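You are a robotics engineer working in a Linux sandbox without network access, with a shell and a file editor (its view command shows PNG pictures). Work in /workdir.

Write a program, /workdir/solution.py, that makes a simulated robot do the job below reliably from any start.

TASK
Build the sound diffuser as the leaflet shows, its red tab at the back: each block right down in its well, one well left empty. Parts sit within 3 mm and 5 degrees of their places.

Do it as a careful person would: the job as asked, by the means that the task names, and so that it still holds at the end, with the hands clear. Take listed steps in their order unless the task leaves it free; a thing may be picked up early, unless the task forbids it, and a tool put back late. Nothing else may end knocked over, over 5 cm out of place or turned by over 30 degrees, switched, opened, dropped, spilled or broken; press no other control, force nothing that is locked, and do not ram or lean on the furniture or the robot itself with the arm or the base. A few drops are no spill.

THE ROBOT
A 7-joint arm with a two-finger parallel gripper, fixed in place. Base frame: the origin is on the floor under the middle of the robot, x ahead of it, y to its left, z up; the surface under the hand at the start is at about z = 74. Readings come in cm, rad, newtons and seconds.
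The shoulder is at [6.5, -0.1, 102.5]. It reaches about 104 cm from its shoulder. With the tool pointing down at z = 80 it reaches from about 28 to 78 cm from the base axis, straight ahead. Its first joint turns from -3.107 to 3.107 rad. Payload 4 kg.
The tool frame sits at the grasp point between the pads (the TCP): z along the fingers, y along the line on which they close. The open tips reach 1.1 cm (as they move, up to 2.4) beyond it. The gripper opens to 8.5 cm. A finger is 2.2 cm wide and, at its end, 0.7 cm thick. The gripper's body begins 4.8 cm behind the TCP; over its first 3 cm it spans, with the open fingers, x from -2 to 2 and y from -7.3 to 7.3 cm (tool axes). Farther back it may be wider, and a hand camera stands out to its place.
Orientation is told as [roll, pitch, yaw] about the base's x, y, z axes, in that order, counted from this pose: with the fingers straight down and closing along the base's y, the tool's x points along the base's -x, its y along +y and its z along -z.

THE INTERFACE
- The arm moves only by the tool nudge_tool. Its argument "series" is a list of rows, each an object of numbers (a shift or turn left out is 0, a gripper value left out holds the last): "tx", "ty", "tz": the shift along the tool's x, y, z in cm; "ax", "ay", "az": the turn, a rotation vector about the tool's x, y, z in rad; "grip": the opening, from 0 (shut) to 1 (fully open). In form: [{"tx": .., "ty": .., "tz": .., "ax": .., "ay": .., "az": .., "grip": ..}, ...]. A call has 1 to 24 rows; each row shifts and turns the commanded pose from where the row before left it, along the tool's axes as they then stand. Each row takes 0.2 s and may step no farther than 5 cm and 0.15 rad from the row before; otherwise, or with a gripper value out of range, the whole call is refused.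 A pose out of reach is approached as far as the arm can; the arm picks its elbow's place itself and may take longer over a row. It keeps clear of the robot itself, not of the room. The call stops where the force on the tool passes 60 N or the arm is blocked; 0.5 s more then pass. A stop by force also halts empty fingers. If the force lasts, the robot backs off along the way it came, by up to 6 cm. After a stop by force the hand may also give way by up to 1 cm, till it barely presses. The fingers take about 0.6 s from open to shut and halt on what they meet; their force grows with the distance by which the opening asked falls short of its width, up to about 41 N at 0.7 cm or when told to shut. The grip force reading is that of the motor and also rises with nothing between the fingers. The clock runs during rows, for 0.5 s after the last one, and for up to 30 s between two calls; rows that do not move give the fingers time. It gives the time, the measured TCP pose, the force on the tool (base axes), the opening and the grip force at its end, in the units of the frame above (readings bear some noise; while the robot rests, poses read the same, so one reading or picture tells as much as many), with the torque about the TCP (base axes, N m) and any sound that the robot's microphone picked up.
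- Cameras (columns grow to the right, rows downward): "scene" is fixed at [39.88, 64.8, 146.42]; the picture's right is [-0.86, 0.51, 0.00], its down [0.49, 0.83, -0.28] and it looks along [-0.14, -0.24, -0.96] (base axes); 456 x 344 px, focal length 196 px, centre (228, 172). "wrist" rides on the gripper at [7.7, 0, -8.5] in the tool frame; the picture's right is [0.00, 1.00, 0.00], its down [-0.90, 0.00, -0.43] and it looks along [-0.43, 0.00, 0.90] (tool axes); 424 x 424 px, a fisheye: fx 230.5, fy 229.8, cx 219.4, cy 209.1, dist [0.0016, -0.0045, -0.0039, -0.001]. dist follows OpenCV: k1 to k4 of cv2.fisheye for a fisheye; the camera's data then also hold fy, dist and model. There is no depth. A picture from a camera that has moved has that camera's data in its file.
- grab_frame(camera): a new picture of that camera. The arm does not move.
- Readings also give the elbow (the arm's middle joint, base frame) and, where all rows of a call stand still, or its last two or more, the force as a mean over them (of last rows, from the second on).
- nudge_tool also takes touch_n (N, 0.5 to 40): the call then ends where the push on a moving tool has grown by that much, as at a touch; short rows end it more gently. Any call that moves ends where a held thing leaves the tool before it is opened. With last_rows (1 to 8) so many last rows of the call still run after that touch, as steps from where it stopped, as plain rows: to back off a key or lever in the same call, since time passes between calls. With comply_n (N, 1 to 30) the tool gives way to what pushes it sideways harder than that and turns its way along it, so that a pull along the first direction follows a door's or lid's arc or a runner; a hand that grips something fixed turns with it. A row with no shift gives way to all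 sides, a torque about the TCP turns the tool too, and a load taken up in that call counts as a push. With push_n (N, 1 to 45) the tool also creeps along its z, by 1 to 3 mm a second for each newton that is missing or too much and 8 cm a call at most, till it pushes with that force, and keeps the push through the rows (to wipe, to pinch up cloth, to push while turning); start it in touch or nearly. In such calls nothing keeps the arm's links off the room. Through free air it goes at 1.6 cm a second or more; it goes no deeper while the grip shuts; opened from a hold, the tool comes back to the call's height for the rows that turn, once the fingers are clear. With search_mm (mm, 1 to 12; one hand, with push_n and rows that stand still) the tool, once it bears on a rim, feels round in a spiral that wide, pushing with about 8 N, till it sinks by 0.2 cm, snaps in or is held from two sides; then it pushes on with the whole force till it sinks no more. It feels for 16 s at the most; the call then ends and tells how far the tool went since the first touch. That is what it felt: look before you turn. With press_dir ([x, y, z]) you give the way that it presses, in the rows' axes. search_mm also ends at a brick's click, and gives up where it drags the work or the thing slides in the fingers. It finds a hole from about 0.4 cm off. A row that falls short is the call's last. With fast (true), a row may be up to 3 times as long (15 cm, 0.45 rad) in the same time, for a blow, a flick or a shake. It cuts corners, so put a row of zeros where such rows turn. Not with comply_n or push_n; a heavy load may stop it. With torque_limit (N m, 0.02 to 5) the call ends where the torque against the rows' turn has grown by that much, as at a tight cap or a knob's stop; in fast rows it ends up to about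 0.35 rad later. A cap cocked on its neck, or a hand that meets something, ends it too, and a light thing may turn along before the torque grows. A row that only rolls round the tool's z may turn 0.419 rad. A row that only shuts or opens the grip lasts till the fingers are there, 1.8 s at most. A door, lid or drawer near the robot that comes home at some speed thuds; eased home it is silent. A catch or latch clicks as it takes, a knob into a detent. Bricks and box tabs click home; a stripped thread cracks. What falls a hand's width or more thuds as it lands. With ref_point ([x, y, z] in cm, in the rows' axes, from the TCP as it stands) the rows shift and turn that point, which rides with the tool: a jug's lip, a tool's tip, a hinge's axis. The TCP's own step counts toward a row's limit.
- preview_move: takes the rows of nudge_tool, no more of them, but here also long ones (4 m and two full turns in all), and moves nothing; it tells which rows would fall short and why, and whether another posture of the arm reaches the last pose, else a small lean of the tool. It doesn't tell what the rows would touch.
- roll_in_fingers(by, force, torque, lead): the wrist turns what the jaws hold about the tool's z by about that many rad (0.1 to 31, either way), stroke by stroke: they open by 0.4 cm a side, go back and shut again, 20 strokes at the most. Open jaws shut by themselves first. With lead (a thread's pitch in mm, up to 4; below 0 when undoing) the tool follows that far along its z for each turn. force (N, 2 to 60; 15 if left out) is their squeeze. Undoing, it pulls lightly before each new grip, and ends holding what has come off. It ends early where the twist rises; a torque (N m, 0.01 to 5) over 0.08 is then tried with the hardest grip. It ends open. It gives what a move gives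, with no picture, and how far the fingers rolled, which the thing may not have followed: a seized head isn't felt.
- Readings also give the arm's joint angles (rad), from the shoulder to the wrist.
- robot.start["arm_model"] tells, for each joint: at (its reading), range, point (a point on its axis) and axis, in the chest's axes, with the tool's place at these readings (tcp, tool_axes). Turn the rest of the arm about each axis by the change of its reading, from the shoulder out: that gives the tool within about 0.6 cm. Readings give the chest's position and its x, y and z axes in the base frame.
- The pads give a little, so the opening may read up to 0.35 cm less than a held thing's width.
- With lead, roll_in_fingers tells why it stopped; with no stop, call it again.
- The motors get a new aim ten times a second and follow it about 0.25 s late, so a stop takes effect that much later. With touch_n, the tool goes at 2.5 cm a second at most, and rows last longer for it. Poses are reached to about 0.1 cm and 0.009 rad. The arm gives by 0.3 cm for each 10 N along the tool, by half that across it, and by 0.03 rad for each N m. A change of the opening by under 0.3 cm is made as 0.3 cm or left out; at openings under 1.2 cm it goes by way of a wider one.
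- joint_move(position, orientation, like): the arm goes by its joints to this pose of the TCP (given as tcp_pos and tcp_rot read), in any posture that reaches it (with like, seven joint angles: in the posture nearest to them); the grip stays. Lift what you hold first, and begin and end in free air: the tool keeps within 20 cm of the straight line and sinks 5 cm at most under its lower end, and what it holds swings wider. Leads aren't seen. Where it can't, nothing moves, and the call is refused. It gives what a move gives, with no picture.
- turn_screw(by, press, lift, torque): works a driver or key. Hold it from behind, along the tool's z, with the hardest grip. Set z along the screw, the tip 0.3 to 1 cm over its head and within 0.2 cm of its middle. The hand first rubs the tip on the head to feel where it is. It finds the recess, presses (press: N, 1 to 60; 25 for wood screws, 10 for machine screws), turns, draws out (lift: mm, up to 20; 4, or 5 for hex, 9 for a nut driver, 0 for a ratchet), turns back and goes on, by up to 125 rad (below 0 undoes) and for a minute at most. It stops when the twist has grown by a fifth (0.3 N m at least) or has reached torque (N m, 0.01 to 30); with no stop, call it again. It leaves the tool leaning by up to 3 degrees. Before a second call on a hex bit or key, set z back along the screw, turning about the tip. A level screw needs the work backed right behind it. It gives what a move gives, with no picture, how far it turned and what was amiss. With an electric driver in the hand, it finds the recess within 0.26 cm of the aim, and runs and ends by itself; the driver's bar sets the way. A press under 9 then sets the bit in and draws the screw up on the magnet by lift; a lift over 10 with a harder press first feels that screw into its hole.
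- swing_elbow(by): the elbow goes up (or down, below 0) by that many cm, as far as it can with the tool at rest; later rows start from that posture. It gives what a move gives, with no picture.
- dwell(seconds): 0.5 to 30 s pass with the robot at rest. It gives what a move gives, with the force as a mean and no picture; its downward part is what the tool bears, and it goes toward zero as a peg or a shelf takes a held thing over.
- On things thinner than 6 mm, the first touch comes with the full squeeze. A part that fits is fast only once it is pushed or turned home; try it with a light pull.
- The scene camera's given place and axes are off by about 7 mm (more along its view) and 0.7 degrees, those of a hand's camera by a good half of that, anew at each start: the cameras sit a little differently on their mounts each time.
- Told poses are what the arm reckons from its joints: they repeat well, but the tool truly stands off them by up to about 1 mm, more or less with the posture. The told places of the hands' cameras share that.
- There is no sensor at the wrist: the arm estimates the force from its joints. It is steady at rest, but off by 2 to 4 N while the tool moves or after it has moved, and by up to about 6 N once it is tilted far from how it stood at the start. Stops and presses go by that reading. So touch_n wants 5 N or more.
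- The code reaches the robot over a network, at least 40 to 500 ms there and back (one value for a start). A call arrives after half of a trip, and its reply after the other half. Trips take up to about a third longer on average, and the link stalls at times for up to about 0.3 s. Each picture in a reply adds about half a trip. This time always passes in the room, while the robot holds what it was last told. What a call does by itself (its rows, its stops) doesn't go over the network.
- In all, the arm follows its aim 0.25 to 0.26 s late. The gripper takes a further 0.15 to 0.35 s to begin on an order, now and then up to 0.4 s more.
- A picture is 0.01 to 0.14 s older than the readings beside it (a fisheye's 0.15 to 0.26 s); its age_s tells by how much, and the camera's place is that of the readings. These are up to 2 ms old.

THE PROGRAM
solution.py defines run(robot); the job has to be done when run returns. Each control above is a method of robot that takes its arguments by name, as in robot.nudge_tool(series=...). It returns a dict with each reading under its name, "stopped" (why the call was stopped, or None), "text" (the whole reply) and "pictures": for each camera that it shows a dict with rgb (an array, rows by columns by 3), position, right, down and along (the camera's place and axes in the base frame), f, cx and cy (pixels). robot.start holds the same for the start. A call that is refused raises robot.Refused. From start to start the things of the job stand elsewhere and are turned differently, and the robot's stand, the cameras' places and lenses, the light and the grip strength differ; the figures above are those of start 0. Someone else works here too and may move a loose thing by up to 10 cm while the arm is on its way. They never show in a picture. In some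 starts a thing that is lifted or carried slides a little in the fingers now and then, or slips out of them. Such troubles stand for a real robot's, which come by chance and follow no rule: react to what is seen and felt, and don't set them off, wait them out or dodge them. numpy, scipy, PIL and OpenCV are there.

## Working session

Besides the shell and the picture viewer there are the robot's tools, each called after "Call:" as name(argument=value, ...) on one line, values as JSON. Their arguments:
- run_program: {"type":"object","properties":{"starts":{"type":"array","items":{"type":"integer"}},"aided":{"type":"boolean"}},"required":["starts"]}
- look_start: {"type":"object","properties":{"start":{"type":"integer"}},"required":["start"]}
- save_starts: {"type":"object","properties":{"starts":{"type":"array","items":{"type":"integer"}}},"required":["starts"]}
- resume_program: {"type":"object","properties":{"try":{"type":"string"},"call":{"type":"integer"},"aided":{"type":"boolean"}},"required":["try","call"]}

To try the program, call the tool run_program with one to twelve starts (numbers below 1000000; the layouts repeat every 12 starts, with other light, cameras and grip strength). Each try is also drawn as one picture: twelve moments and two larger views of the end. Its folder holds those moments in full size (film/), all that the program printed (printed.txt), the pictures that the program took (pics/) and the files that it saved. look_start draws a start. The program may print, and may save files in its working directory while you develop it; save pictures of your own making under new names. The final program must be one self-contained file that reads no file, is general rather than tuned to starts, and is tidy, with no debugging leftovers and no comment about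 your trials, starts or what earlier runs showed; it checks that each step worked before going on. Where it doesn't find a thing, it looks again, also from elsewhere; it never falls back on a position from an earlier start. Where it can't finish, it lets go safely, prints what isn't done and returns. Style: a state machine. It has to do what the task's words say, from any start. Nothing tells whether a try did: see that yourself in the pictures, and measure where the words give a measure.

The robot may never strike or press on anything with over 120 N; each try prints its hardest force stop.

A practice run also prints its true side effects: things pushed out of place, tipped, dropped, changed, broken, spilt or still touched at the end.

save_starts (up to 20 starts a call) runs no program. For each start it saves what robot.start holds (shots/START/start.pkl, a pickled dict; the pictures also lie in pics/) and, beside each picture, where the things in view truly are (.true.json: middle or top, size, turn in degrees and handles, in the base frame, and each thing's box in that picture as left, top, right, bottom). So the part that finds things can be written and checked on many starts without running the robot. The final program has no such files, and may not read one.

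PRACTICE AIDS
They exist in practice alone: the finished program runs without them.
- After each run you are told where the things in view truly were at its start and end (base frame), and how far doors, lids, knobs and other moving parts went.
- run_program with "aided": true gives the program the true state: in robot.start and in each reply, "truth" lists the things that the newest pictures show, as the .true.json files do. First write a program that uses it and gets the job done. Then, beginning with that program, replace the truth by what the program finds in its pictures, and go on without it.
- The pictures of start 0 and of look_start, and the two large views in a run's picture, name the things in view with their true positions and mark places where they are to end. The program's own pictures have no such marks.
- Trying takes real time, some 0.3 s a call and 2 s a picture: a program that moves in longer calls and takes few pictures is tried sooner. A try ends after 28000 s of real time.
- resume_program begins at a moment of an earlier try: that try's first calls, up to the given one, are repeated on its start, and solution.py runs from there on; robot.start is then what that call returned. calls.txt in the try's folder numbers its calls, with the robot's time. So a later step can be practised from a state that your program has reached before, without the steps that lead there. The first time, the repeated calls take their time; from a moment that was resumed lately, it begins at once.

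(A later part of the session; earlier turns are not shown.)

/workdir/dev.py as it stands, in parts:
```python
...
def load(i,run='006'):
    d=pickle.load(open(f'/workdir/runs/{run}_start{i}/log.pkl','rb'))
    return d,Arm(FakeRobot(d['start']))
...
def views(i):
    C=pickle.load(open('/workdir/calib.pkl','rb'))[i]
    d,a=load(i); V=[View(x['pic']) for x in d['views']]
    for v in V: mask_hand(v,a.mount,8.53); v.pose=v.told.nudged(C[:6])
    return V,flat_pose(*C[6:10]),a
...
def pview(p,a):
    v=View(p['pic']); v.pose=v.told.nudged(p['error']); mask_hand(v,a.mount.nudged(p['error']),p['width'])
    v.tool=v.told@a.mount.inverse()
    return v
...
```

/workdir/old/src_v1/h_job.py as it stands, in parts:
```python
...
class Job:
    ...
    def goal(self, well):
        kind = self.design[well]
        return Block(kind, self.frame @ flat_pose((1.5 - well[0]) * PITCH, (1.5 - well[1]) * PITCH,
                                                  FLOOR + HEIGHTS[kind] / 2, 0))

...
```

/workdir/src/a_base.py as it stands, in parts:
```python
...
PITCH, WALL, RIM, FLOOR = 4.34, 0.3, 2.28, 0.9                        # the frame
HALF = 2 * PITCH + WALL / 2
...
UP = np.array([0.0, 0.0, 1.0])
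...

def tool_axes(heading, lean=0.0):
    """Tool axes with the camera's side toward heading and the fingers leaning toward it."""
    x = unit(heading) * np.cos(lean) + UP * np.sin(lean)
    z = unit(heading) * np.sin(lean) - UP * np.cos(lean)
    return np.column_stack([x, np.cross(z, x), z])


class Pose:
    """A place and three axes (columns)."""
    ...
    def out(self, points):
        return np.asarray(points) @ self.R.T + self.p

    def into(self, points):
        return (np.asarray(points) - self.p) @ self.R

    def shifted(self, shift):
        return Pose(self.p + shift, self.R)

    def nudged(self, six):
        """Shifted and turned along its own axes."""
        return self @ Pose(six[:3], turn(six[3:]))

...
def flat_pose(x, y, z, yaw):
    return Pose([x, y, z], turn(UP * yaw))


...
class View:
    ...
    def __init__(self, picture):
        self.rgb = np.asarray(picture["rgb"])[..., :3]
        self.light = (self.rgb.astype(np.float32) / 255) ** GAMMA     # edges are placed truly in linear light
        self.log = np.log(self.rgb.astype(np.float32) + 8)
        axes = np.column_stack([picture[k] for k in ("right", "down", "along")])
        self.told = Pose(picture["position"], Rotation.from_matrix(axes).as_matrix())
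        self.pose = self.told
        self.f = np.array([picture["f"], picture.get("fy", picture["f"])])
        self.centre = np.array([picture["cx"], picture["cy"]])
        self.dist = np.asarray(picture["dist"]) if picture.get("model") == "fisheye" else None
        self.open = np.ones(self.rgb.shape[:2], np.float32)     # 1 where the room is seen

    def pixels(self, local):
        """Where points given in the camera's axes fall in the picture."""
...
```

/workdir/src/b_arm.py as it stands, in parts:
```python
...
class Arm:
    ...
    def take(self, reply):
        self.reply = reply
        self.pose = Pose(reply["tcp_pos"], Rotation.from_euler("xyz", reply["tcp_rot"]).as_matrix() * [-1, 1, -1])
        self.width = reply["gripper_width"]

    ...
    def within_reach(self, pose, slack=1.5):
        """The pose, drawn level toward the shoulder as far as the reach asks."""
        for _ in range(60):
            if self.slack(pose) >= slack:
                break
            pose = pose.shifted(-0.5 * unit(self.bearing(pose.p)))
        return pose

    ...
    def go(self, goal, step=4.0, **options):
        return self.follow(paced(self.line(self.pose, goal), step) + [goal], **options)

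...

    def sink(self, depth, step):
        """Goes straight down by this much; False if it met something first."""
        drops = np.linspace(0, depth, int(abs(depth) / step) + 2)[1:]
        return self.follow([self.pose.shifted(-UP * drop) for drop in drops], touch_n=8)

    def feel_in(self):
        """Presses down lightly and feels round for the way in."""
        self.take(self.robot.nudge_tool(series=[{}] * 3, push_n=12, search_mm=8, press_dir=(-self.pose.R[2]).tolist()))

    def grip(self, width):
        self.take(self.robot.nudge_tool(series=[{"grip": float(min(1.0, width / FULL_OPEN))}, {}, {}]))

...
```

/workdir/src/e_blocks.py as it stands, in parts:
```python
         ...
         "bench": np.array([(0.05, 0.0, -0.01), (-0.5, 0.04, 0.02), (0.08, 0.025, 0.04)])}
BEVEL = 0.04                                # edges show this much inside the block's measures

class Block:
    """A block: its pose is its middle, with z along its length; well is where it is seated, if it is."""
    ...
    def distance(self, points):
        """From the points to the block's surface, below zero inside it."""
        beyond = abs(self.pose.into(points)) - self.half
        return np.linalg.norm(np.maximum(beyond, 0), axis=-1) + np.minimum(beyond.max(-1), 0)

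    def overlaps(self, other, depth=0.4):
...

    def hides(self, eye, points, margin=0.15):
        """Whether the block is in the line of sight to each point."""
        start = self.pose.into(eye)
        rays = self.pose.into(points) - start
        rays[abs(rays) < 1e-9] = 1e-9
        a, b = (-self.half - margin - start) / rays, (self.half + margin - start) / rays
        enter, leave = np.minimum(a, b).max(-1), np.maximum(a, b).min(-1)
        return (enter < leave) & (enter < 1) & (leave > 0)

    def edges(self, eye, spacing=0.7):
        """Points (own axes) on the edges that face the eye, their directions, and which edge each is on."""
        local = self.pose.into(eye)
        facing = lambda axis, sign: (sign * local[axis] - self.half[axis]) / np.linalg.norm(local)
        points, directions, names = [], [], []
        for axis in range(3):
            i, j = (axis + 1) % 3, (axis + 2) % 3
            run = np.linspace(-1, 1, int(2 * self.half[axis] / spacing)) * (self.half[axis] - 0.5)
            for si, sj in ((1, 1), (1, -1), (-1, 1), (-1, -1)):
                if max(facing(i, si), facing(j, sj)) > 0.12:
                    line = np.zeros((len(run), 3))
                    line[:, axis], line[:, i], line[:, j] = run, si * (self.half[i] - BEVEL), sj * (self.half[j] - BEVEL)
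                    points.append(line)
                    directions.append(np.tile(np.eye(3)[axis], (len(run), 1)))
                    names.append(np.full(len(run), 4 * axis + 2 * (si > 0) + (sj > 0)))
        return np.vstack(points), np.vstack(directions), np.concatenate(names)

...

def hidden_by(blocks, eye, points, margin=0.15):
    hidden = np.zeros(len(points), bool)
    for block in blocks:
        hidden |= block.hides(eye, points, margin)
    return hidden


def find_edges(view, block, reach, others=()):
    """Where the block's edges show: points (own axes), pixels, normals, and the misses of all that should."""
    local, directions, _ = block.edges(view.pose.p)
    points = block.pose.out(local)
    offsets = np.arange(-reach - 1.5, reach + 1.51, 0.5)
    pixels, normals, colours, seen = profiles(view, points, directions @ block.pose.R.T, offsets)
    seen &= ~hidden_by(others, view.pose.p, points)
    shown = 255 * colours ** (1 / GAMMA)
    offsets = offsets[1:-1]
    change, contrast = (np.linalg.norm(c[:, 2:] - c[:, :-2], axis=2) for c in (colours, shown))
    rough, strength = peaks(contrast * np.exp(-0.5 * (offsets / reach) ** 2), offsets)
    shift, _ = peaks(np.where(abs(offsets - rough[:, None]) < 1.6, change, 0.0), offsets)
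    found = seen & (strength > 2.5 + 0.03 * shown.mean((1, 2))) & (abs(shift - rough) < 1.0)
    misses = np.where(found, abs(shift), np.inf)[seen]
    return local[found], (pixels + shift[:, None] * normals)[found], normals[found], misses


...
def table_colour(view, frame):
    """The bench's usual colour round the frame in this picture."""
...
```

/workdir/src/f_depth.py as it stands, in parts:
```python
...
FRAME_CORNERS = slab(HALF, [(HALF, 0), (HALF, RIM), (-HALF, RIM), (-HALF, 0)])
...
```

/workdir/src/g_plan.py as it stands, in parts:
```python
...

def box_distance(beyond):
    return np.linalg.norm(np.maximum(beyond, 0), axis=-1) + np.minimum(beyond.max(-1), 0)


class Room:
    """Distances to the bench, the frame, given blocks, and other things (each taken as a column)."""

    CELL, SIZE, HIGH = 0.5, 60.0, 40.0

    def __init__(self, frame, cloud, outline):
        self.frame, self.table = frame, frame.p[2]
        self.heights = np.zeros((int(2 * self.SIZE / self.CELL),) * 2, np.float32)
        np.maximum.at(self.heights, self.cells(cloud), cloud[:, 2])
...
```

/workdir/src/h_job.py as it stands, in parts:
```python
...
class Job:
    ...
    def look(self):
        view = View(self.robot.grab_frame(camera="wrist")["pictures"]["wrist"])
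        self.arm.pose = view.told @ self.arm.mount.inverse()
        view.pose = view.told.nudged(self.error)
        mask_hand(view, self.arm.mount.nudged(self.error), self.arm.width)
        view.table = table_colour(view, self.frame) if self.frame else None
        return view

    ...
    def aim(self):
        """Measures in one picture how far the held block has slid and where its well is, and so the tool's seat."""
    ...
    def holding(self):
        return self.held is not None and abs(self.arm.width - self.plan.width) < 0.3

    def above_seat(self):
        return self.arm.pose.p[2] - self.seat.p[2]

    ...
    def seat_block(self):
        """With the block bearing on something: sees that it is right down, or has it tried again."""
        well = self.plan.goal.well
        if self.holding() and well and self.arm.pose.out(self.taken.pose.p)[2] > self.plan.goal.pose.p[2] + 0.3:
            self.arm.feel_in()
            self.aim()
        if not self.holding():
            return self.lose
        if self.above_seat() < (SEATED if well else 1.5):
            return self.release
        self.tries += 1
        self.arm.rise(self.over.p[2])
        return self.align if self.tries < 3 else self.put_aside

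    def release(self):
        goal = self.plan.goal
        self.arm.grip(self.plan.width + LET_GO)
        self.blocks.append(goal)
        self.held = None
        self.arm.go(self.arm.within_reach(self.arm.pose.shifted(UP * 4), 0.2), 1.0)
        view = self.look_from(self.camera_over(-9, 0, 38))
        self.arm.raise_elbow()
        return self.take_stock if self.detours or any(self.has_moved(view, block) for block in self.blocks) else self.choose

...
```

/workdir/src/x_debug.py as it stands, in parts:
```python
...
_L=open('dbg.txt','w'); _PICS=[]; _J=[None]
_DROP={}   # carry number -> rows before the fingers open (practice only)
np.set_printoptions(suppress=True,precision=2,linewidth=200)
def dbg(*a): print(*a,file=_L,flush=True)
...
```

```bash
cd /workdir && grep -B7 -A3 "ALARM\|^give_up\|^take_stock" runs/014_start6/dbg.txt | cut -c1-200 | head -75
```

```text
    #92 swing n=0 t=182.9 p=[34.92, 44.05, 101.27] F=[-0.3, -1.2, -0.3] w=4.89  out of reach, approached as far as the arm can: row 1
choose #92 cpu 26 real 149
   plan 4.7 cream [-22.84  26.11   1.7 ] tilt 0.0 s 0.87/33 -> (0, 1) leans [10. 10.] swivel [-0.1 -0.2] open 6.0
approach #93 cpu 27 real 149
    #94 nudge n=3 t=185.2 p=[34.92, 44.05, 101.28] F=[-0.3, -1.1, -0.2] w=5.99 
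    #95 nudge n=16 t=189.1 p=[9.54, 55.18, 88.83] F=[-2.1, -0.9, -0.7] w=5.99 
   refit#96 cream [-22.87  26.13   1.7 ] tilt 0.0 s 0.77/33 moved [-0.04 -0.    0.  ] truth-est [-0.11 -0.08 -0.04] tilt 0
   ALARM cream [-6.51  6.51  2.6 ] tilt 0.0 s 0.51/28 (3, 0) truth-est [-0.15 -0.05 -0.04] tilt 0
take_stock #96 cpu 27 real 153
    c*0.72 c*0.71 c*0.78 t0.79 o0.82 b0.80 t0.82 c0.82 o0.80 b0.80 b0.79 o0.79 t0.78 t0.75 b0.74 missing [] calm True
choose #119 cpu 28 real 171
   plan 4.7 cream [-22.84  26.11   1.7 ] tilt 0.0 s 0.82/272 -> (0, 1) leans [10. 10.] swivel [-0.1 -0.2] open 6.0
--
   refit#123 cream [-22.87  26.15   1.7 ] tilt 0.0 s 0.85/33 moved [-0.04  0.01  0.  ] truth-est [-0.11 -0.09 -0.04] tilt 0
grasp #123 cpu 28 real 176
    #124 nudge n=10 t=225.6 p=[9.37, 55.19, 81.7] F=[-0.5, -1.2, -0.6] w=5.99 
    #125 nudge n=11 t=228.4 p=[9.43, 55.17, 78.26] F=[-0.2, -0.8, 1.1] w=5.99 
    #126 nudge n=3 t=230.5 p=[9.42, 55.17, 78.26] F=[-0.1, -0.8, 1.1] w=0.0 
    #127 nudge n=3 t=232.4 p=[9.42, 55.17, 78.26] F=[-0.2, -0.8, 1.1] w=6.08 
    #128 nudge n=8 t=234.6 p=[9.41, 55.19, 81.65] F=[0.1, -0.7, -1.5] w=6.08 
give_up_grip #128 cpu 28 real 182
take_stock #128 cpu 28 real 182
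    c*0.72 c*0.69 c*0.75 t0.81 b0.81 o0.83 t0.82 t0.81 o0.80 b0.80 b0.79 o0.79 t0.76 b0.72 c0.82 missing [] calm False
choose #151 cpu 32 real 203
   plan 4.8 cream [-23.55  32.93   1.7 ] tilt 0.0 s 0.82/281 -> (0, 1) leans [10. 10.] swivel [-0.1 -0.2] open 6.0
--
   held#159 s 0.79/23 moved [0. 0. 0.] truth-est [-0.05 -0.11 -0.03] tilt 0
carry #159 cpu 32 real 215
    #160 nudge n=24 t=284.3 p=[37.49, 61.6, 84.77] F=[0.8, -0.8, -0.1] w=3.81 
    #161 nudge n=6 t=286.2 p=[46.92, 58.94, 82.33] F=[-2.6, -1.8, -0.5] w=0.0 stopped in row 6: the held thing left the tool
put_aside #161 cpu 32 real 222
lose #161 cpu 32 real 222
    #162 nudge n=11 t=289.1 p=[45.46, 56.92, 107.04] F=[-0.6, -0.2, -0.1] w=0.0 
take_stock #162 cpu 32 real 224
    c*0.03 c*0.00 c*0.00 o0.84 b0.81 t0.80 t0.82 o0.81 b0.80 t0.80 o0.79 b0.78 t0.76 b0.75 missing ['cream'] calm True
hunt #184 cpu 35 real 245
     merit[10] 0.81 cream [5.12 4.74 3.83] tilt 1.2 s 0.81/331 col 0.70 truth-est [-0.13 -0.01  0.14] tilt 0
--
    #316 swing n=0 t=596.1 p=[34.99, 44.06, 101.35] F=[-0.6, -1.7, -0.3] w=4.89  out of reach, approached as far as the arm can: row 1
choose #316 cpu 59 real 472
   plan 2.2 teal [-4.73 19.99  4.1 ] tilt 0.0 s 0.87/47 -> (0, 0) leans [15. 15.] swivel [-0.6 -0.2] open 6.0
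approach #317 cpu 60 real 472
    #318 nudge n=3 t=598.3 p=[34.99, 44.06, 101.35] F=[-0.7, -1.7, -0.3] w=5.99 
    #319 nudge n=15 t=602.0 p=[26.47, 63.85, 88.9] F=[0.3, -1.1, 0.0] w=5.99 
   refit#320 teal [-4.78 20.03  4.1 ] tilt 0.0 s 0.88/47 moved [-0.07 -0.01  0.  ] truth-est [-0.03 -0.04 -0.04] tilt 0
   ALARM orange [ 6.51 -6.51  3.8 ] tilt 0.0 s 0.53/25 (0, 3) truth-est [-0.27  0.07 -0.04] tilt 0
take_stock #320 cpu 60 real 476
    c*0.62 c*0.66 c*0.75 c*0.57 o*0.69 o*0.58 o*0.61 t*0.60 t*0.62 t0.85 b0.81 b0.80 b0.79 t0.76 b0.73 missing [] calm True
choose #343 cpu 60 real 493
   plan 2.2 teal [-4.72 19.98  4.1 ] tilt 0.0 s 0.76/464 -> (0, 0) leans [15. 15.] swivel [-0.6 -0.2] open 6.0
```

```bash
cd /workdir && for n in 185 224; do grep -B1 -A8 "#$n nudge" runs/014_start4/dbg.txt | grep "nudge" | cut -c1-150; echo; done; for n in 268 310 359; do grep -B2 -A8 "#$n nudge" runs/014_start6/dbg.txt | grep nudge| cut -c1-150; echo; done; grep -n "^38[5-9]" runs/014_start4/calls.txt | cut -c1-400
```

```text
    #185 nudge n=3 t=338.0 p=[46.72, 59.04, 79.05] F=[0.5, -2.4, 2.0] w=3.8 stopped in row 3: it sank and bears again, or is held from two sides the t
    #187 nudge n=3 t=339.8 p=[46.73, 59.05, 79.05] F=[0.5, -1.9, 1.4] w=4.87 
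    #188 nudge n=7 t=341.8 p=[46.74, 59.06, 83.07] F=[0.0, -1.8, -0.1] w=4.87 
    #189 nudge n=15 t=345.7 p=[34.78, 43.97, 101.27] F=[1.3, -0.3, 0.2] w=4.87 

    #224 nudge n=3 t=424.0 p=[53.2, 53.43, 80.13] F=[-6.0, -7.2, 10.0] w=3.8  the tool went since the first touch: [0.01, 0.25, 0.0]
    #226 nudge n=3 t=426.2 p=[53.22, 53.41, 80.14] F=[1.2, -1.2, 0.4] w=4.87 
    #227 nudge n=7 t=428.3 p=[53.49, 53.53, 83.5] F=[2.1, -1.2, -0.8] w=4.87 
    #228 nudge n=16 t=432.3 p=[34.81, 43.9, 101.21] F=[1.5, -1.6, 1.8] w=4.87 

    #267 nudge n=21 t=488.4 p=[53.1, 53.07, 81.95] F=[-1.8, -2.7, 0.0] w=3.81 stopped in row 14: TOUCH
    #268 nudge n=3 t=491.6 p=[53.07, 53.02, 80.73] F=[-0.4, -1.5, -0.7] w=3.81 stopped in row 3: it sank and bears again, or is held from two sides th
    #270 nudge n=3 t=493.4 p=[53.08, 53.02, 80.73] F=[-0.3, -1.3, -1.1] w=4.89 
    #271 nudge n=7 t=495.4 p=[53.11, 53.04, 84.77] F=[-0.5, -1.7, -2.5] w=4.89 
    #272 nudge n=16 t=499.4 p=[35.04, 44.0, 101.24] F=[-0.7, -1.2, -0.1] w=4.89 

    #309 nudge n=21 t=567.9 p=[37.97, 50.04, 82.76] F=[0.2, 0.0, 0.2] w=3.81 stopped in row 20: TOUCH
    #310 nudge n=3 t=585.2 p=[37.86, 50.44, 82.8] F=[-4.6, -8.3, 9.4] w=3.81  the tool went since the first touch: [-0.11, 0.4, 0.02]
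    #312 nudge n=3 t=587.6 p=[37.86, 50.45, 82.81] F=[-1.3, -1.2, -0.7] w=4.89 
    #313 nudge n=7 t=589.6 p=[37.91, 50.7, 86.28] F=[-0.8, -1.4, -1.4] w=4.89 
    #314 nudge n=23 t=594.9 p=[34.99, 44.06, 101.34] F=[-0.8, -1.8, -0.4] w=4.89 

    #358 nudge n=21 t=654.1 p=[43.83, 62.31, 83.69] F=[-0.3, -1.5, -0.3] w=3.81 stopped in row 15: TOUCH
    #359 nudge n=3 t=672.2 p=[43.78, 62.33, 82.53] F=[1.3, -5.1, 6.4] w=3.81  the tool went since the first touch: [-0.06, 0.04, -0.04]
    #361 nudge n=3 t=674.5 p=[43.79, 62.33, 82.53] F=[0.0, -2.8, 0.6] w=4.89 
    #362 nudge n=7 t=676.6 p=[43.58, 62.32, 85.98] F=[-0.8, -1.2, 0.1] w=4.89 
    #363 nudge n=15 t=680.3 p=[35.02, 44.12, 101.33] F=[-0.6, -1.1, -1.6] w=4.89 

385:385 729.9 s nudge_tool
386:386 747.8 s nudge_tool
387:387 748.1 s grab_frame
388:388 750.5 s nudge_tool
389:389 752.5 s nudge_tool
```

```bash
cd /workdir
python3 - <<'E'
p='/workdir/src/e_blocks.py'; s=open(p).read()
a=s.index('    def hides(self'); b=s.index('    def edges(self')
s=s[:a]+s[b:]
a=s.index('def hidden_by'); b=s.index('def find_edges')
s=s[:a]+'''def behind_box(pose, half, eye, points):
    """Whether a box is in the line of sight to each point."""
    start = pose.into(eye)
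    rays = pose.into(points) - start
    rays[abs(rays) < 1e-9] = 1e-9
    a, b = (-half - start) / rays, (half - start) / rays
    enter, leave = np.minimum(a, b).max(-1), np.maximum(a, b).min(-1)
    return (enter < leave) & (enter < 1) & (leave > 0)


def hidden_by(blocks, eye, points, margin=0.15):
    hidden = np.zeros(len(points), bool)
    for block in blocks:
        hidden |= behind_box(block.pose, block.half + margin, eye, points)
    return hidden


'''+s[b:]
s=s.replace('''    seen &= ~hidden_by(others, view.pose.p, points)
    shown =''','''    seen &= ~hidden_by(others, view.pose.p, points) & ~behind_box(view.frame, FRAME_HALF, view.pose.p, points)
    shown =''')
s=s.replace('''BEVEL = 0.04 ''','''FRAME_HALF = np.array([HALF, HALF, RIM - 0.2])
BEVEL = 0.04 ''')
s=s.replace('''        beyond = abs(self.pose.into(points)) - self.half
        return np.linalg.norm(np.maximum(beyond, 0), axis=-1) + np.minimum(beyond.max(-1), 0)
''','''        return box_distance(abs(self.pose.into(points)) - self.half)
''')
open(p,'w').write(s)
p='/workdir/src/g_plan.py'; s=open(p).read()
a=s.index('def box_distance'); b=s.index('class Room')
s=s[:a]+s[b:]; open(p,'w').write(s)
p='/workdir/src/a_base.py'; s=open(p).read()
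s=s.replace('''def tool_axes(''','''def box_distance(beyond):
    """The distance to a box, from how far a point is beyond its sides along each axis; below zero inside it."""
    return np.linalg.norm(np.maximum(beyond, 0), axis=-1) + np.minimum(beyond.max(-1), 0)


def tool_axes(''')
s=s.replace('''# 1 where the room is seen
''','''# 1 where the room is seen
        self.frame = self.table = None                          # the frame's pose and the bench's colour, once known
''')
open(p,'w').write(s)
p='/workdir/src/b_arm.py'; s=open(p).read()
s=s.replace('''    def sink(self, depth, step):''','''    def sink(self, depth, step, touch=8):''').replace("for drop in drops], touch_n=8)","for drop in drops], touch_n=touch)")
s=s.replace('''press_dir=(-self.pose.R[2]).tolist()))
''','''press_dir=(-self.pose.R[2]).tolist()))
        if not self.reply["stopped"]:
            self.take(self.robot.nudge_tool(series=[{}] * 6, comply_n=4))
''').replace("feels round for the way in.","feels round for the way in; if it finds none, it eases off.")
open(p,'w').write(s)
p='/workdir/src/h_job.py'; s=open(p).read()
s=s.replace('''        view.table = table_colour(view, self.frame) if self.frame else None
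''','''        if self.frame:
            view.frame, view.table = self.frame, table_colour(view, self.frame)
''')
s=s.replace('''        if self.holding() and well and self.arm.pose.out(self.taken.pose.p)[2] > self.plan.goal.pose.p[2] + 0.3:
            self.arm.feel_in()
            self.aim()
''','''        if self.holding() and well and self.arm.pose.out(self.taken.pose.p)[2] > self.plan.goal.pose.p[2] + 0.3:
            self.arm.sink(2.0, 0.1, 12)
            self.aim()
            if self.holding() and self.above_seat() > 0.35:
                self.arm.feel_in()
                self.aim()
''')
s=s.replace("self.arm.go(self.arm.within_reach(self.arm.pose.shifted(UP * 4), 0.2), 1.0)","self.arm.go(self.arm.pose.shifted(UP * 3.5), 1.0)")
open(p,'w').write(s)
p='/workdir/dev.py'; s=open(p).read()
s=s.replace("v.pose=v.told.nudged(C[:6])","v.pose=v.told.nudged(C[:6]); v.frame=flat_pose(*C[6:10])")
s=s.replace("    v.tool=v.told","    if p['frame']: v.frame=Pose(*p['frame']); v.table=table_colour(v,v.frame)\n    v.tool=v.told")
s+='''
def B(t): return None if t is None else Block(t[0],Pose(t[1],t[2]),t[3])
def room_of(run,F):
    h,inl=pickle.load(open(f'/workdir/runs/{run}/room.pkl','rb')); i,j=np.nonzero(h>0)
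    r=Room(F,np.c_[i*.5-60,j*.5-60,h[i,j]],FRAME_CORNERS); r.inland=inl; return r
'''
open(p,'w').write(s)
E
sed -i 's/^_DROP={}/_DROP={2:.9,5:.75,8:1.0,11:.85,14:.95,17:.7,20:1.0,23:.9,26:.8}/' src/x_debug.py; ./build.sh dbg
```

```text
(no output)
```

Call:
run_program(starts=[0,7,9,11], aided=true)

```text
start 0: the program ran to its end; ended at 2219 s after 1191 calls; force stops 0; side effects: none; picture: runs/015_start0/film.png
truly, at the start (base frame, cm): diffuser block middle [56.0, 27.8, 78.1], turned -98.0 degrees; diffuser block middle [35.7, 39.8, 75.7], turned 133.0 degrees; diffuser block middle [68.0, 41.7, 79.3], turned 153.0 degrees; diffuser block middle [43.2, 31.7, 76.9], turned -138.0 degrees; diffuser block middle [30.3, 49.2, 76.9], turned -41.0 degrees; diffuser block middle [55.1, 38.9, 79.3], turned 15.0 degrees; diffuser block middle [47.9, 28.6, 78.1], turned -41.0 degrees; diffuser block middle [44.6, 68.1, 79.3], turned -41.0 degrees; diffuser block middle [34.9, 30.9, 75.7], turned -52.0 degrees; diffuser block middle [34.6, 56.8, 78.1], turned 25.0 degrees; diffuser block middle [29.2, 36.8, 75.7], turned -56.0 degrees; diffuser block middle [21.6, 46.4, 75.7], turned 64.0 degrees; diffuser block middle [28.3, 63.0, 78.1], turned 149.0 degrees; diffuser block middle [42.7, 23.2, 76.9], turned 119.0 degrees; diffuser block middle [36.6, 64.6, 79.3], turned 62.0 degrees; thumb nut middle [21.4, 71.4, 92.2], turned -45.0 degrees
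truly, at the end (base frame, cm): diffuser block middle [53.8, 46.7, 79.0], turned -45.0 degrees; diffuser block middle [50.7, 55.8, 76.6], turned 135.0 degrees; diffuser block middle [70.4, 41.4, 78.2], turned 127.0 degrees; diffuser block middle [56.9, 49.7, 77.8], turned -45.0 degrees; diffuser block middle [44.6, 43.5, 77.8], turned -45.0 degrees; diffuser block middle [47.6, 40.5, 80.2], turned -45.0 degrees; diffuser block middle [47.6, 46.6, 79.0], turned -45.0 degrees; diffuser block middle [53.8, 52.8, 80.2], turned -45.0 degrees; diffuser block middle [50.7, 43.6, 76.6], turned -135.0 degrees; diffuser block middle [41.6, 46.6, 79.0], turned -135.0 degrees; diffuser block middle [44.7, 49.7, 76.6], turned -45.0 degrees; diffuser block middle [38.6, 49.7, 76.6], turned 135.0 degrees; diffuser block middle [47.6, 58.9, 79.0], turned 45.0 degrees; diffuser block middle [44.6, 55.8, 77.8], turned -135.0 degrees; diffuser block middle [41.5, 52.7, 80.2], turned 45.0 degrees; pencil microphone middle [56.1, 17.2, 76.2], turned 45.0 degrees
truly, parts that move: case lid turns from 0 (shut) to 105 (open) degrees: 105 at the start, 105 to 105 on the way, 105 at the end
Stopped: too many attempts
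Not done: the brown block of row 2 from the tab, well 2 from the left.

start 7: the program ran to its end; ended at 2287 s after 1078 calls; force stops 0; side effects: none; picture: runs/015_start7/film.png
truly, at the start (base frame, cm): diffuser block middle [42.2, 39.1, 78.1], turned 19.0 degrees; diffuser block middle [25.9, 45.9, 75.7], turned -44.0 degrees; diffuser block middle [58.0, 48.2, 79.3], turned -75.0 degrees; diffuser block middle [30.6, 41.2, 76.9], turned -20.0 degrees; diffuser block middle [17.7, 47.3, 76.9], turned -44.0 degrees; diffuser block middle [50.6, 40.7, 79.3], turned -48.0 degrees; diffuser block middle [37.0, 31.7, 78.1], turned -46.0 degrees; diffuser block middle [29.7, 76.6, 79.3], turned -48.0 degrees; diffuser block middle [23.3, 33.1, 75.7], turned 33.0 degrees; diffuser block middle [21.7, 64.6, 78.1], turned -39.0 degrees; diffuser block middle [17.9, 36.4, 75.7], turned 155.0 degrees; diffuser block middle [7.1, 48.2, 75.7], turned -44.0 degrees; diffuser block middle [19.0, 59.1, 78.1], turned -50.0 degrees; diffuser block middle [32.3, 24.0, 76.9], turned -57.0 degrees; diffuser block middle [19.6, 71.4, 79.3], turned 38.0 degrees; pencil microphone middle [45.5, 20.7, 76.2], turned 45.0 degrees
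truly, at the end (base frame, cm): diffuser block middle [43.1, 50.2, 79.0], turned -45.0 degrees; diffuser block middle [40.1, 47.0, 76.6], turned -135.0 degrees; diffuser block middle [43.1, 56.3, 80.2], turned -45.0 degrees; diffuser block middle [33.9, 47.0, 77.8], turned -45.0 degrees; diffuser block middle [33.9, 59.2, 77.8], turned 135.0 degrees; diffuser block middle [37.0, 43.9, 80.2], turned -45.0 degrees; diffuser block middle [37.0, 50.1, 79.0], turned -45.0 degrees; diffuser block middle [36.9, 56.3, 80.2], turned -45.0 degrees; diffuser block middle [40.0, 59.3, 76.6], turned -45.0 degrees; diffuser block middle [30.8, 50.0, 79.0], turned -45.0 degrees; diffuser block middle [33.9, 53.1, 76.6], turned 135.0 degrees; diffuser block middle [27.7, 53.1, 76.6], turned -45.0 degrees; diffuser block middle [36.9, 62.4, 79.0], turned 135.0 degrees; diffuser block middle [46.1, 53.2, 77.8], turned -45.0 degrees; diffuser block middle [30.8, 56.2, 80.2], turned -45.0 degrees; thumb nut middle [10.7, 75.0, 92.2], turned -45.0 degrees
truly, parts that move: case lid turns from 0 (shut) to 105 (open) degrees: 105 at the start, 105 to 105 on the way, 105 at the end

start 9: the program ran to its end; ended at 1819 s after 1278 calls; force stops 0; side effects: none; picture: runs/015_start9/film.png
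truly, at the start (base frame, cm): diffuser block middle [48.4, 38.7, 78.1], turned 49.0 degrees; diffuser block middle [28.2, 48.0, 75.7], turned -44.0 degrees; diffuser block middle [56.0, 53.1, 79.3], turned -49.0 degrees; diffuser block middle [34.8, 41.9, 76.9], turned -37.0 degrees; diffuser block middle [25.3, 53.4, 76.9], turned -25.0 degrees; diffuser block middle [58.0, 46.3, 79.3], turned -103.0 degrees; diffuser block middle [40.5, 34.3, 78.1], turned 82.0 degrees; diffuser block middle [34.2, 79.5, 79.3], turned -110.0 degrees; diffuser block middle [26.4, 39.0, 75.7], turned -77.0 degrees; diffuser block middle [24.7, 62.5, 78.1], turned -46.0 degrees; diffuser block middle [22.1, 43.6, 75.7], turned -42.0 degrees; diffuser block middle [14.6, 53.7, 75.7], turned -25.0 degrees; diffuser block middle [20.5, 69.9, 78.1], turned -29.0 degrees; diffuser block middle [35.8, 27.2, 76.9], turned -48.0 degrees; diffuser block middle [29.2, 67.5, 79.3], turned 45.0 degrees; blown valve middle [12.9, 65.3, 79.4], turned -45.0 degrees
truly, at the end (base frame, cm): diffuser block middle [40.4, 53.6, 79.0], turned 45.0 degrees; diffuser block middle [43.6, 50.6, 76.6], turned -135.0 degrees; diffuser block middle [46.6, 59.8, 80.2], turned -45.0 degrees; diffuser block middle [49.6, 56.7, 77.8], turned 135.0 degrees; diffuser block middle [37.3, 50.6, 77.8], turned -45.0 degrees; diffuser block middle [40.5, 47.5, 80.2], turned -45.0 degrees; diffuser block middle [46.6, 53.6, 79.0], turned 45.0 degrees; diffuser block middle [40.4, 59.8, 80.2], turned -135.0 degrees; diffuser block middle [43.6, 62.8, 76.6], turned 45.0 degrees; diffuser block middle [34.3, 53.7, 79.0], turned -135.0 degrees; diffuser block middle [37.5, 56.7, 76.6], turned -135.0 degrees; diffuser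 block middle [31.2, 56.7, 76.6], turned -45.0 degrees; diffuser block middle [40.5, 65.9, 79.0], turned -45.0 degrees; diffuser block middle [37.4, 62.9, 77.8], turned -45.0 degrees; diffuser block middle [34.3, 59.8, 80.2], turned 45.0 degrees; thumb nut middle [14.3, 78.5, 92.2], turned -45.0 degrees

start 11: the program ran to its end; ended at 2881 s after 1826 calls; force stops 0; side effects: wj block on the floor; picture: runs/015_start11/film.png
truly, at the start (base frame, cm): diffuser block middle [61.6, 37.2, 78.1], turned 73.0 degrees; diffuser block middle [43.8, 38.4, 75.7], turned -58.0 degrees; diffuser block middle [70.8, 38.5, 79.3], turned 18.0 degrees; diffuser block middle [50.7, 34.8, 76.9], turned -26.0 degrees; diffuser block middle [34.7, 43.6, 76.9], turned 174.0 degrees; diffuser block middle [66.0, 31.0, 79.3], turned -155.0 degrees; diffuser block middle [58.3, 29.2, 78.1], turned -103.0 degrees; diffuser block middle [51.1, 67.6, 79.3], turned -137.0 degrees; diffuser block middle [43.4, 27.1, 75.7], turned -41.0 degrees; diffuser block middle [36.2, 61.3, 78.1], turned -50.0 degrees; diffuser block middle [29.3, 38.9, 75.7], turned -156.0 degrees; diffuser block middle [24.7, 47.5, 75.7], turned 62.0 degrees; diffuser block middle [31.8, 50.6, 78.1], turned -63.0 degrees; diffuser block middle [51.9, 21.9, 76.9], turned -108.0 degrees; diffuser block middle [43.9, 64.0, 79.3], turned -37.0 degrees; blown valve middle [27.1, 58.2, 79.4], turned -45.0 degrees
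truly, at the end (base frame, cm): diffuser block middle [54.6, 59.0, 79.0], turned -135.0 degrees; diffuser block middle [51.6, 49.8, 76.6], turned -135.0 degrees; diffuser block middle [60.7, 52.7, 80.2], turned 45.0 degrees; diffuser block middle [51.6, 55.9, 77.8], turned -46.0 degrees; diffuser block middle [54.5, 40.5, 80.2], turned -135.0 degrees; diffuser block middle [60.7, 46.6, 79.0], turned -45.0 degrees; diffuser block middle [54.7, 52.8, 80.2], turned -135.0 degrees; diffuser block middle [57.7, 55.9, 76.6], turned -135.0 degrees; diffuser block middle [54.6, 46.6, 79.0], turned -45.0 degrees; diffuser block middle [45.4, 49.8, 76.6], turned -136.0 degrees; diffuser block middle [57.6, 43.6, 76.6], turned 135.0 degrees; diffuser block middle [48.4, 46.7, 79.0], turned 135.0 degrees; diffuser block middle [51.5, 43.6, 77.8], turned -136.0 degrees; diffuser block middle [48.5, 52.8, 80.2], turned -45.0 degrees; foam windscreen middle [76.9, 5.5, 76.6], turned 135.0 degrees; microphone clip middle [71.6, 9.4, 76.0], turned -51.0 degrees
truly, parts that move: case lid turns from 0 (shut) to 105 (open) degrees: 105 at the start, 105 to 105 on the way, 105 at the end
Stopped: too many attempts
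Not done: the orange block of row 1 from the tab, well 4 from the left.
```

```bash
cd /workdir; python3 summ.py 015; cat > ev.py <<'E'
import sys,re
L=open(f'/workdir/runs/{sys.argv[1]}/dbg.txt').read().split('\n'); lo,hi=(map(int,sys.argv[2:4]) if len(sys.argv)>2 else (0,9999))
n=0;prev=0;best=None;out=[]
for l in L:
    m=re.match(r'\s*(\w*) ?#(\d+)',l)
    if m: n=int(m[2])
    if not lo<=n<=hi: continue
    if 'preview' in l: prev+=1; continue
    if 'merit' in l:
        if 'merit[5]' in l and (best is None or l.split()[1]>best.split()[1]): best=l
        continue
    if 'missing' in l:
        if best: out.append('  '+best.strip().replace('truth-est','te')); best=None
        out.append(f"  #{n} "+l[l.index('missing'):]); continue
    if l.startswith('   plan'):
        if float(l.split()[1])>5.5 or prev or 'tilt 0.0' not in l[:60]: out.append(f"#{n} "+re.sub(r' s \S+|open.*','',l.strip())+(f' prev{prev}' if prev else ''))
        prev=0; continue
    if re.match(r'give_up|check|wind|Trace',l) or 'ALARM' in l or 'left the tool' in l or 'DROP' in l: out.append(l.strip()[:110] if 'left the' not in l else f'#{n} SLIP')
print(re.sub(r' +',' ','\n'.join(out)))
E
python3 ev.py 015_start0 | tail -62
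```

```text
015_start0 14/15 [('brown', [10.3, -22.0, 4.2], 61)] {'carry': 32, 'put_aside': 10, 'lose': 9, 'take_stock': 14, 'hunt': 8, 'check': 4} retries 3 search 5 alarm 1 prev 79 cpu/real 231 1810  Stopped: too many attempts
Not done: the brown block of row 2 from the tab, well 2 from the left.

015_start11 14/15 [('orange', [-2.1, -13.5, -72.1], 90)] {'give_up_grip': 2, 'take_stock': 16, 'carry': 36, 'put_aside': 9, 'lose': 8, 'hunt': 13, 'check': 4} retries 0 search 1 alarm 1 prev 211 cpu/real 377 2325  Stopped: too many attempts
Not done: the orange block of row 1 from the tab, well 4 from the left.

015_start7 15/15  {'carry': 34, 'put_aside': 11, 'lose': 10, 'take_stock': 11, 'hunt': 9, 'check': 1} retries 3 search 4 alarm 0 prev 60 cpu/real 202 1811  
015_start9 15/15  {'carry': 34, 'put_aside': 10, 'lose': 7, 'take_stock': 9, 'hunt': 8, 'check': 1} retries 1 search 1 alarm 0 prev 372 cpu/real 242 1563  
 #2 missing [] calm False
TEST DROP
 #76 missing [] calm False
TEST DROP
 #147 missing ['cream'] calm False
 merit[5] 0.82 cream [-12.36 -3.43 1.9 ] tilt 90.0 s 0.82/162 col 0.69 te [ 0.01 0.09 -0.01] tilt 90
 #169 missing [] calm False
#261 plan 6.7 cream [-12.36 -3.44 1.9 ] tilt 90.0 -> cream [-17. 1. 1.9] tilt 90.0 leans [-5. -5.] swivel [0.2 0. ] prev60
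#292 plan 13.8 cream [-17. 1. 1.9] tilt 90.0 -> cream [-21. 6. 1.7] tilt 0.0 leans [ 45. -45.] swivel [0. 1.5] prev14
TEST DROP
 #304 missing [] calm False
TEST DROP
 #376 missing ['orange'] calm True
 merit[5] 0.88 orange [1.31 6.63 4.63] tilt 56.8 s 0.88/228 col 0.68 te [-0.06 0. -0.04] tilt 122
 #398 missing [] calm True
#414 plan 11.2 orange [1.31 6.63 4.63] tilt 56.8 -> (1, 0) leans [ 34. -15.] swivel [0.5 1.4] prev5
TEST DROP
 #464 missing ['teal', 'brown'] calm False
 merit[5] 0.83 brown [ 10.25 -22.04 4.19] tilt 61.0 s 0.83/298 col 0.86 te [-0.04 0.07 -0. ] tilt 61
 #487 missing [] calm False
#508 plan 25.3 teal [ 11.8 -13.65 1.9 ] tilt 90.0 -> teal [-17. -7. 4.1] tilt 0.0 leans [ 30. -60.] swivel [-0.3 1.5] 
TEST DROP
 #562 missing ['teal'] calm True
 merit[5] 0.84 teal [-3.12 5.56 5.58] tilt 50.9 s 0.84/258 col 0.85 te [-0.08 -0. 0. ] tilt 51
 #584 missing [] calm True
#595 plan 4.6 teal [-3.12 5.56 5.58] tilt 50.9 -> (0, 0) leans [-24. 25.] swivel [-1.8 -0.2] 
ALARM teal [6.51 6.51 5. ] tilt 0.0 s 0.24/28 (0, 0) truth-est [-0.12 0.01 0.89] tilt 29
 #622 missing ['teal'] calm False
 merit[5] 0.80 teal [6.5 6.58 5.86] tilt 28.9 s 0.80/226 col 0.89 te [-0.06 -0.03 0.02] tilt 29
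 #645 missing [] calm False
#656 plan 3.6 teal [6.5 6.58 5.86] tilt 28.9 -> (3, 1) leans [ 19. -10.] swivel [-0.2 1.4] 
TEST DROP
 #688 missing ['teal'] calm True
 merit[5] 0.79 teal [10.63 10.55 3.2 ] tilt 81.5 s 0.79/204 col 0.84 te [-0.08 0.04 -0.01] tilt 99
 #710 missing [] calm True
#721 plan 5.6 brown [ 2.79 18.3 5.3 ] tilt 0.0 -> brown [-6. 16. 5.3] tilt 0.0 leans [10. 10.] swivel [-0. 0.] 
#738 plan 22.0 teal [10.63 10.55 3.2 ] tilt 81.5 -> teal [-16. 13. 4.1] tilt 0.0 leans [ 28. -55.] swivel [-0.2 1.5] 
TEST DROP
 #769 missing ['teal'] calm False
 merit[5] 0.84 teal [-0.93 14.32 1.9 ] tilt 90.0 s 0.84/202 col 0.92 te [-0.03 0.04 -0.01] tilt 90
 #791 missing [] calm False
#827 plan 10.8 teal [-0.93 14.32 1.9 ] tilt 90.0 -> teal [-16. 13. 1.9] tilt 90.0 leans [-5. -5.] swivel [ 0.5 -2.3] 
#849 plan 10.1 teal [-16. 13. 1.9] tilt 90.0 -> (0, 0) leans [-45. 45.] swivel [-2.3 -0.2] 
TEST DROP
 #862 missing ['teal'] calm True
 merit[5] 0.87 teal [ 2.92 22.18 1.9 ] tilt 90.0 s 0.87/223 col 0.94 te [-0. 0.07 -0.01] tilt 90
 #884 missing [] calm True
#895 plan 7.2 teal [ 2.92 22.18 1.9 ] tilt 90.0 -> teal [-16. 13. 1.9] tilt 90.0 leans [5. 5.] swivel [0.4 0. ] 
#916 plan 12.5 teal [-16. 13. 1.9] tilt 90.0 -> teal [-16. 13. 4.1] tilt 0.0 leans [ 55. -35.] swivel [0. 1.5] 
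check #1014 cpu 219 real 1649
 #1014 missing [] calm False
 #1037 missing [] calm True
check #1059 cpu 222 real 1688
 #1059 missing [] calm True
 #1081 missing [] calm True
check #1103 cpu 225 real 1728
 #1103 missing [] calm True
 #1125 missing [] calm True
check #1147 cpu 228 real 1769
 #1147 missing [] calm True
 #1169 missing [] calm True
wind_up #1191 cpu 231 real 1810
```

```bash
cd /workdir && python3 ev.py 015_start11 | grep -v "missing \[\]" | head -48; cat runs/015_start*/dbg.txt | grep preview | sed 's/.*(row \([0-9]*\): \([^;(]*\).*/\1 \2/' | sort | uniq -c | sort -rn | head -14
```

```text
give_up_grip #47 cpu 19 real 91
TEST DROP
 #99 missing ['cream'] calm True
 merit[5] 0.78 cream [13.8 1.86 1.9 ] tilt 90.0 s 0.78/166 col 0.66 te [ 0.05 0. -0.04] tilt 90
#170 plan 15.8 cream [13.8 1.86 1.9 ] tilt 90.0 -> cream [-17. 36. 1.7] tilt 0.0 leans [ 45. -45.] swivel [-0.1 1.5] 
TEST DROP
 #183 missing ['teal', 'cream'] calm False
 merit[5] 0.89 teal [-2.91 21.03 4.43] tilt 25.2 s 0.89/269 col 0.89 te [0.12 0.05 0.03] tilt 25
#227 plan 7.5 teal [-2.91 21.03 4.43] tilt 25.2 -> teal [-5. 15. 4.1] tilt 0.0 leans [10. 35.] swivel [-0.4 0. ] 
#247 plan 16.0 cream [-11.03 19.18 1.9 ] tilt 90.0 -> cream [-16. 1. 1.9] tilt 90.0 leans [25. 25.] swivel [ 2.1 -0.8] 
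#266 plan 16.2 cream [-16. 1. 1.9] tilt 90.0 -> cream [-16. 1. 1.7] tilt 0.0 leans [-30. 60.] swivel [-2.3 0. ] 
TEST DROP
 #280 missing ['cream'] calm False
 merit[5] 0.63 cream [-17.56 5.22 1.9 ] tilt 90.0 s 0.84/150 col 0.36 te [ 0.02 -0.01 -0.04] tilt 90
#361 plan 15.1 cream [-17.56 5.22 1.9 ] tilt 90.0 -> cream [-22. 0. 1.7] tilt 0.0 leans [ 50. -40.] swivel [1.2 2.3] prev48
ALARM brown [10.14 15.16 5.3 ] tilt 0.0 s 0.45/44 None truth-est [ 0.04 -0.02 -0.04] tilt 0
#422 plan 2.0 orange [-18.42 10.31 2.9 ] tilt 0.0 -> (3, 2) leans [5. 5.] swivel [0.5 0. ] prev2
TEST DROP
 #434 missing ['orange'] calm True
 merit[5] 0.80 orange [-21.64 5.64 1.9 ] tilt 90.0 s 0.80/196 col 0.92 te [-0. -0.02 -0.04] tilt 90
#472 plan 2.1 orange [-21.62 -17.63 2.9 ] tilt 0.0 -> (3, 2) leans [5. 5.] swivel [0.8 0. ] prev5
#574 plan 5.9 orange [-21.64 5.64 1.9 ] tilt 90.0 -> orange [-18. 5. 1.9] tilt 90.0 leans [0. 0.] swivel [ 0.1 -0. ] prev60
TEST DROP
 #594 missing ['orange'] calm False
 merit[5] 0.77 orange [-13.86 8.56 1.9 ] tilt 90.0 s 0.77/196 col 0.90 te [ 0.06 0.02 -0.04] tilt 90
#645 plan 21.4 orange [-13.86 8.56 1.9 ] tilt 90.0 -> orange [-18. -6. 2.9] tilt 0.0 leans [ 40. -50.] swivel [1.9 2.3] prev17
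give_up_grip #648 cpu 151 real 873
#749 plan 6.6 orange [-13.88 8.61 1.9 ] tilt 90.0 -> orange [-17. 6. 1.9] tilt 90.0 leans [ 0. -0.] swivel [1.9 0. ] prev78
#767 plan 12.4 orange [-17. 6. 1.9] tilt 90.0 -> orange [-17. 6. 2.9] tilt 0.0 leans [ 50. -40.] swivel [ 0. -1.5] 
TEST DROP
 #779 missing ['orange'] calm True
 #801 missing ['orange'] calm True
TEST DROP
 #907 missing ['teal', 'orange'] calm True
 merit[5] 0.84 teal [ 3.72 -3.53 5.02] tilt 77.0 s 0.84/218 col 0.84 te [ 0.07 0.04 -0.06] tilt 77
 #929 missing ['orange'] calm True
#990 plan 6.0 teal [-2.17 -2.17 5. ] tilt 0.0 -> teal [-6. 16. 4.1] tilt 0.0 leans [5. 5.] swivel [0. 0.] 
#1007 plan 8.6 cream [-2.17 -6.51 2.6 ] tilt 0.0 -> cream [-17. -7. 1.7] tilt 0.0 leans [0. 0.] swivel [0.1 0. ] 
TEST DROP
 #1036 missing ['orange'] calm False
 #1058 missing ['orange'] calm False
#1109 plan 19.7 teal [ 3.39 -3.4 4.87] tilt 73.7 -> teal [-17. -3. 4.1] tilt 0.0 leans [ 53. -55.] swivel [1.1 1.5] 
#1127 plan 5.8 brown [ -5.21 -21.23 5.3 ] tilt 0.0 -> brown [-17. 7. 5.3] tilt 0.0 leans [5. 5.] swivel [-0.1 0. ] 
TEST DROP
 #1159 missing ['cream', 'orange'] calm True
 merit[5] 0.76 cream [ -5.88 -15.81 1.9 ] tilt 90.0 s 0.82/152 col 0.53
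 #1181 missing ['orange'] calm True
#1242 plan 6.8 cream [ -5.88 -15.82 1.9 ] tilt 90.0 -> cream [ -2. -15. 1.9] tilt 90.0 leans [5. 5.] swivel [0.2 0. ] 
    334 4 joint 6, 7 at its end 
     83 5 joint 6 at its end 
     53 6 joint 6 at its end 
     43 3 joint 6, 7 at its end 
     42 5 joint 7 at its end 
     39 2 joint 7 at its end 
     33 15 joint 6, 7 at its end 
     24 14 joint 6, 7 at its end 
     15 5 joint 6, 7 at its end 
     15 16 the arm would meet the robot's body
      9 7 joint 4 at its end 
      8 15 the arm would meet the robot's body
      6 6 joint 7 at its end 
      6 14 joint 7 at its end 
```

```bash
cd /workdir && awk '/plan 4.6 teal/{f=1} f{print; if(++n>30) exit}' runs/015_start0/dbg.txt | grep -v "frame\|^[a-z]" | cut -c1-150
```

```text
   plan 4.6 teal [-3.12  5.56  5.58] tilt 50.9 s 0.84/258 -> (0, 0) leans [-24.  25.] swivel [-1.8 -0.2] open 6.0
    #597 nudge n=3 t=1110.4 p=[47.17, 45.78, 107.01] F=[-0.1, 1.7, -0.3] w=6.01 
    #598 nudge n=24 t=1116.0 p=[41.47, 48.36, 89.78] F=[0.4, 0.6, 1.2] w=6.01 
    #599 nudge n=1 t=1117.0 p=[41.5, 48.31, 89.82] F=[0.8, 1.3, 1.0] w=6.01 
   refit#600 teal [-3.14  5.68  5.58] tilt 50.9 s 0.85/20 moved [-0.09  0.07  0.  ] truth-est [ 0.02 -0.08  0.  ] tilt 51
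    #601 nudge n=7 t=1120.2 p=[41.28, 48.31, 85.53] F=[2.1, 1.9, 0.1] w=6.01 
    #602 nudge n=11 t=1123.2 p=[42.18, 49.02, 82.31] F=[1.3, 1.8, -0.1] w=6.01 
    #603 nudge n=3 t=1125.2 p=[42.2, 49.03, 82.37] F=[1.8, 1.0, 0.1] w=3.8 
   held#604 s 0.35/8 moved [-0.02 -0.    0.01] truth-est [-0.01 -0.08  0.01] tilt 51
    #605 nudge n=21 t=1130.8 p=[47.16, 58.63, 90.42] F=[0.3, 0.7, -0.4] w=3.8 
   held#606 s 0.39/10 moved [-0.99 -0.01  2.14] truth-est [1.05 1.   1.82] tilt 13
    #607 nudge n=3 t=1132.7 p=[47.0, 58.44, 90.37] F=[0.1, 1.0, -1.5] w=3.8 
    #608 nudge n=7 t=1134.9 p=[46.93, 58.48, 88.2] F=[-0.3, -0.3, 0.5] w=3.8 
   held#609 s 0.29/10 moved [-1.    0.01  2.14] truth-est [1.02 1.   1.82] tilt 14
    #610 nudge n=3 t=1136.8 p=[46.99, 58.42, 88.19] F=[-0.9, 0.3, -0.6] w=3.8 
    #611 nudge n=21 t=1142.1 p=[47.03, 58.51, 84.71] F=[-0.9, -0.4, 0.6] w=3.8 stopped in row 21: TOUCH
    #612 nudge n=21 t=1145.3 p=[47.11, 58.45, 84.66] F=[0.1, -1.2, 0.6] w=3.8 stopped in row 12: TOUCH
   held#613 s 0.35/10 moved [-0.99 -0.01  2.14] truth-est [1.01 1.05 1.86] tilt 13
    above seat [-0.03 -0.01 -0.47]
    #614 nudge n=3 t=1147.7 p=[47.11, 58.46, 84.66] F=[0.7, -0.6, 0.0] w=4.87 
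    #615 nudge n=6 t=1149.7 p=[47.0, 58.49, 88.15] F=[-0.5, 0.9, 0.8] w=4.87 
```

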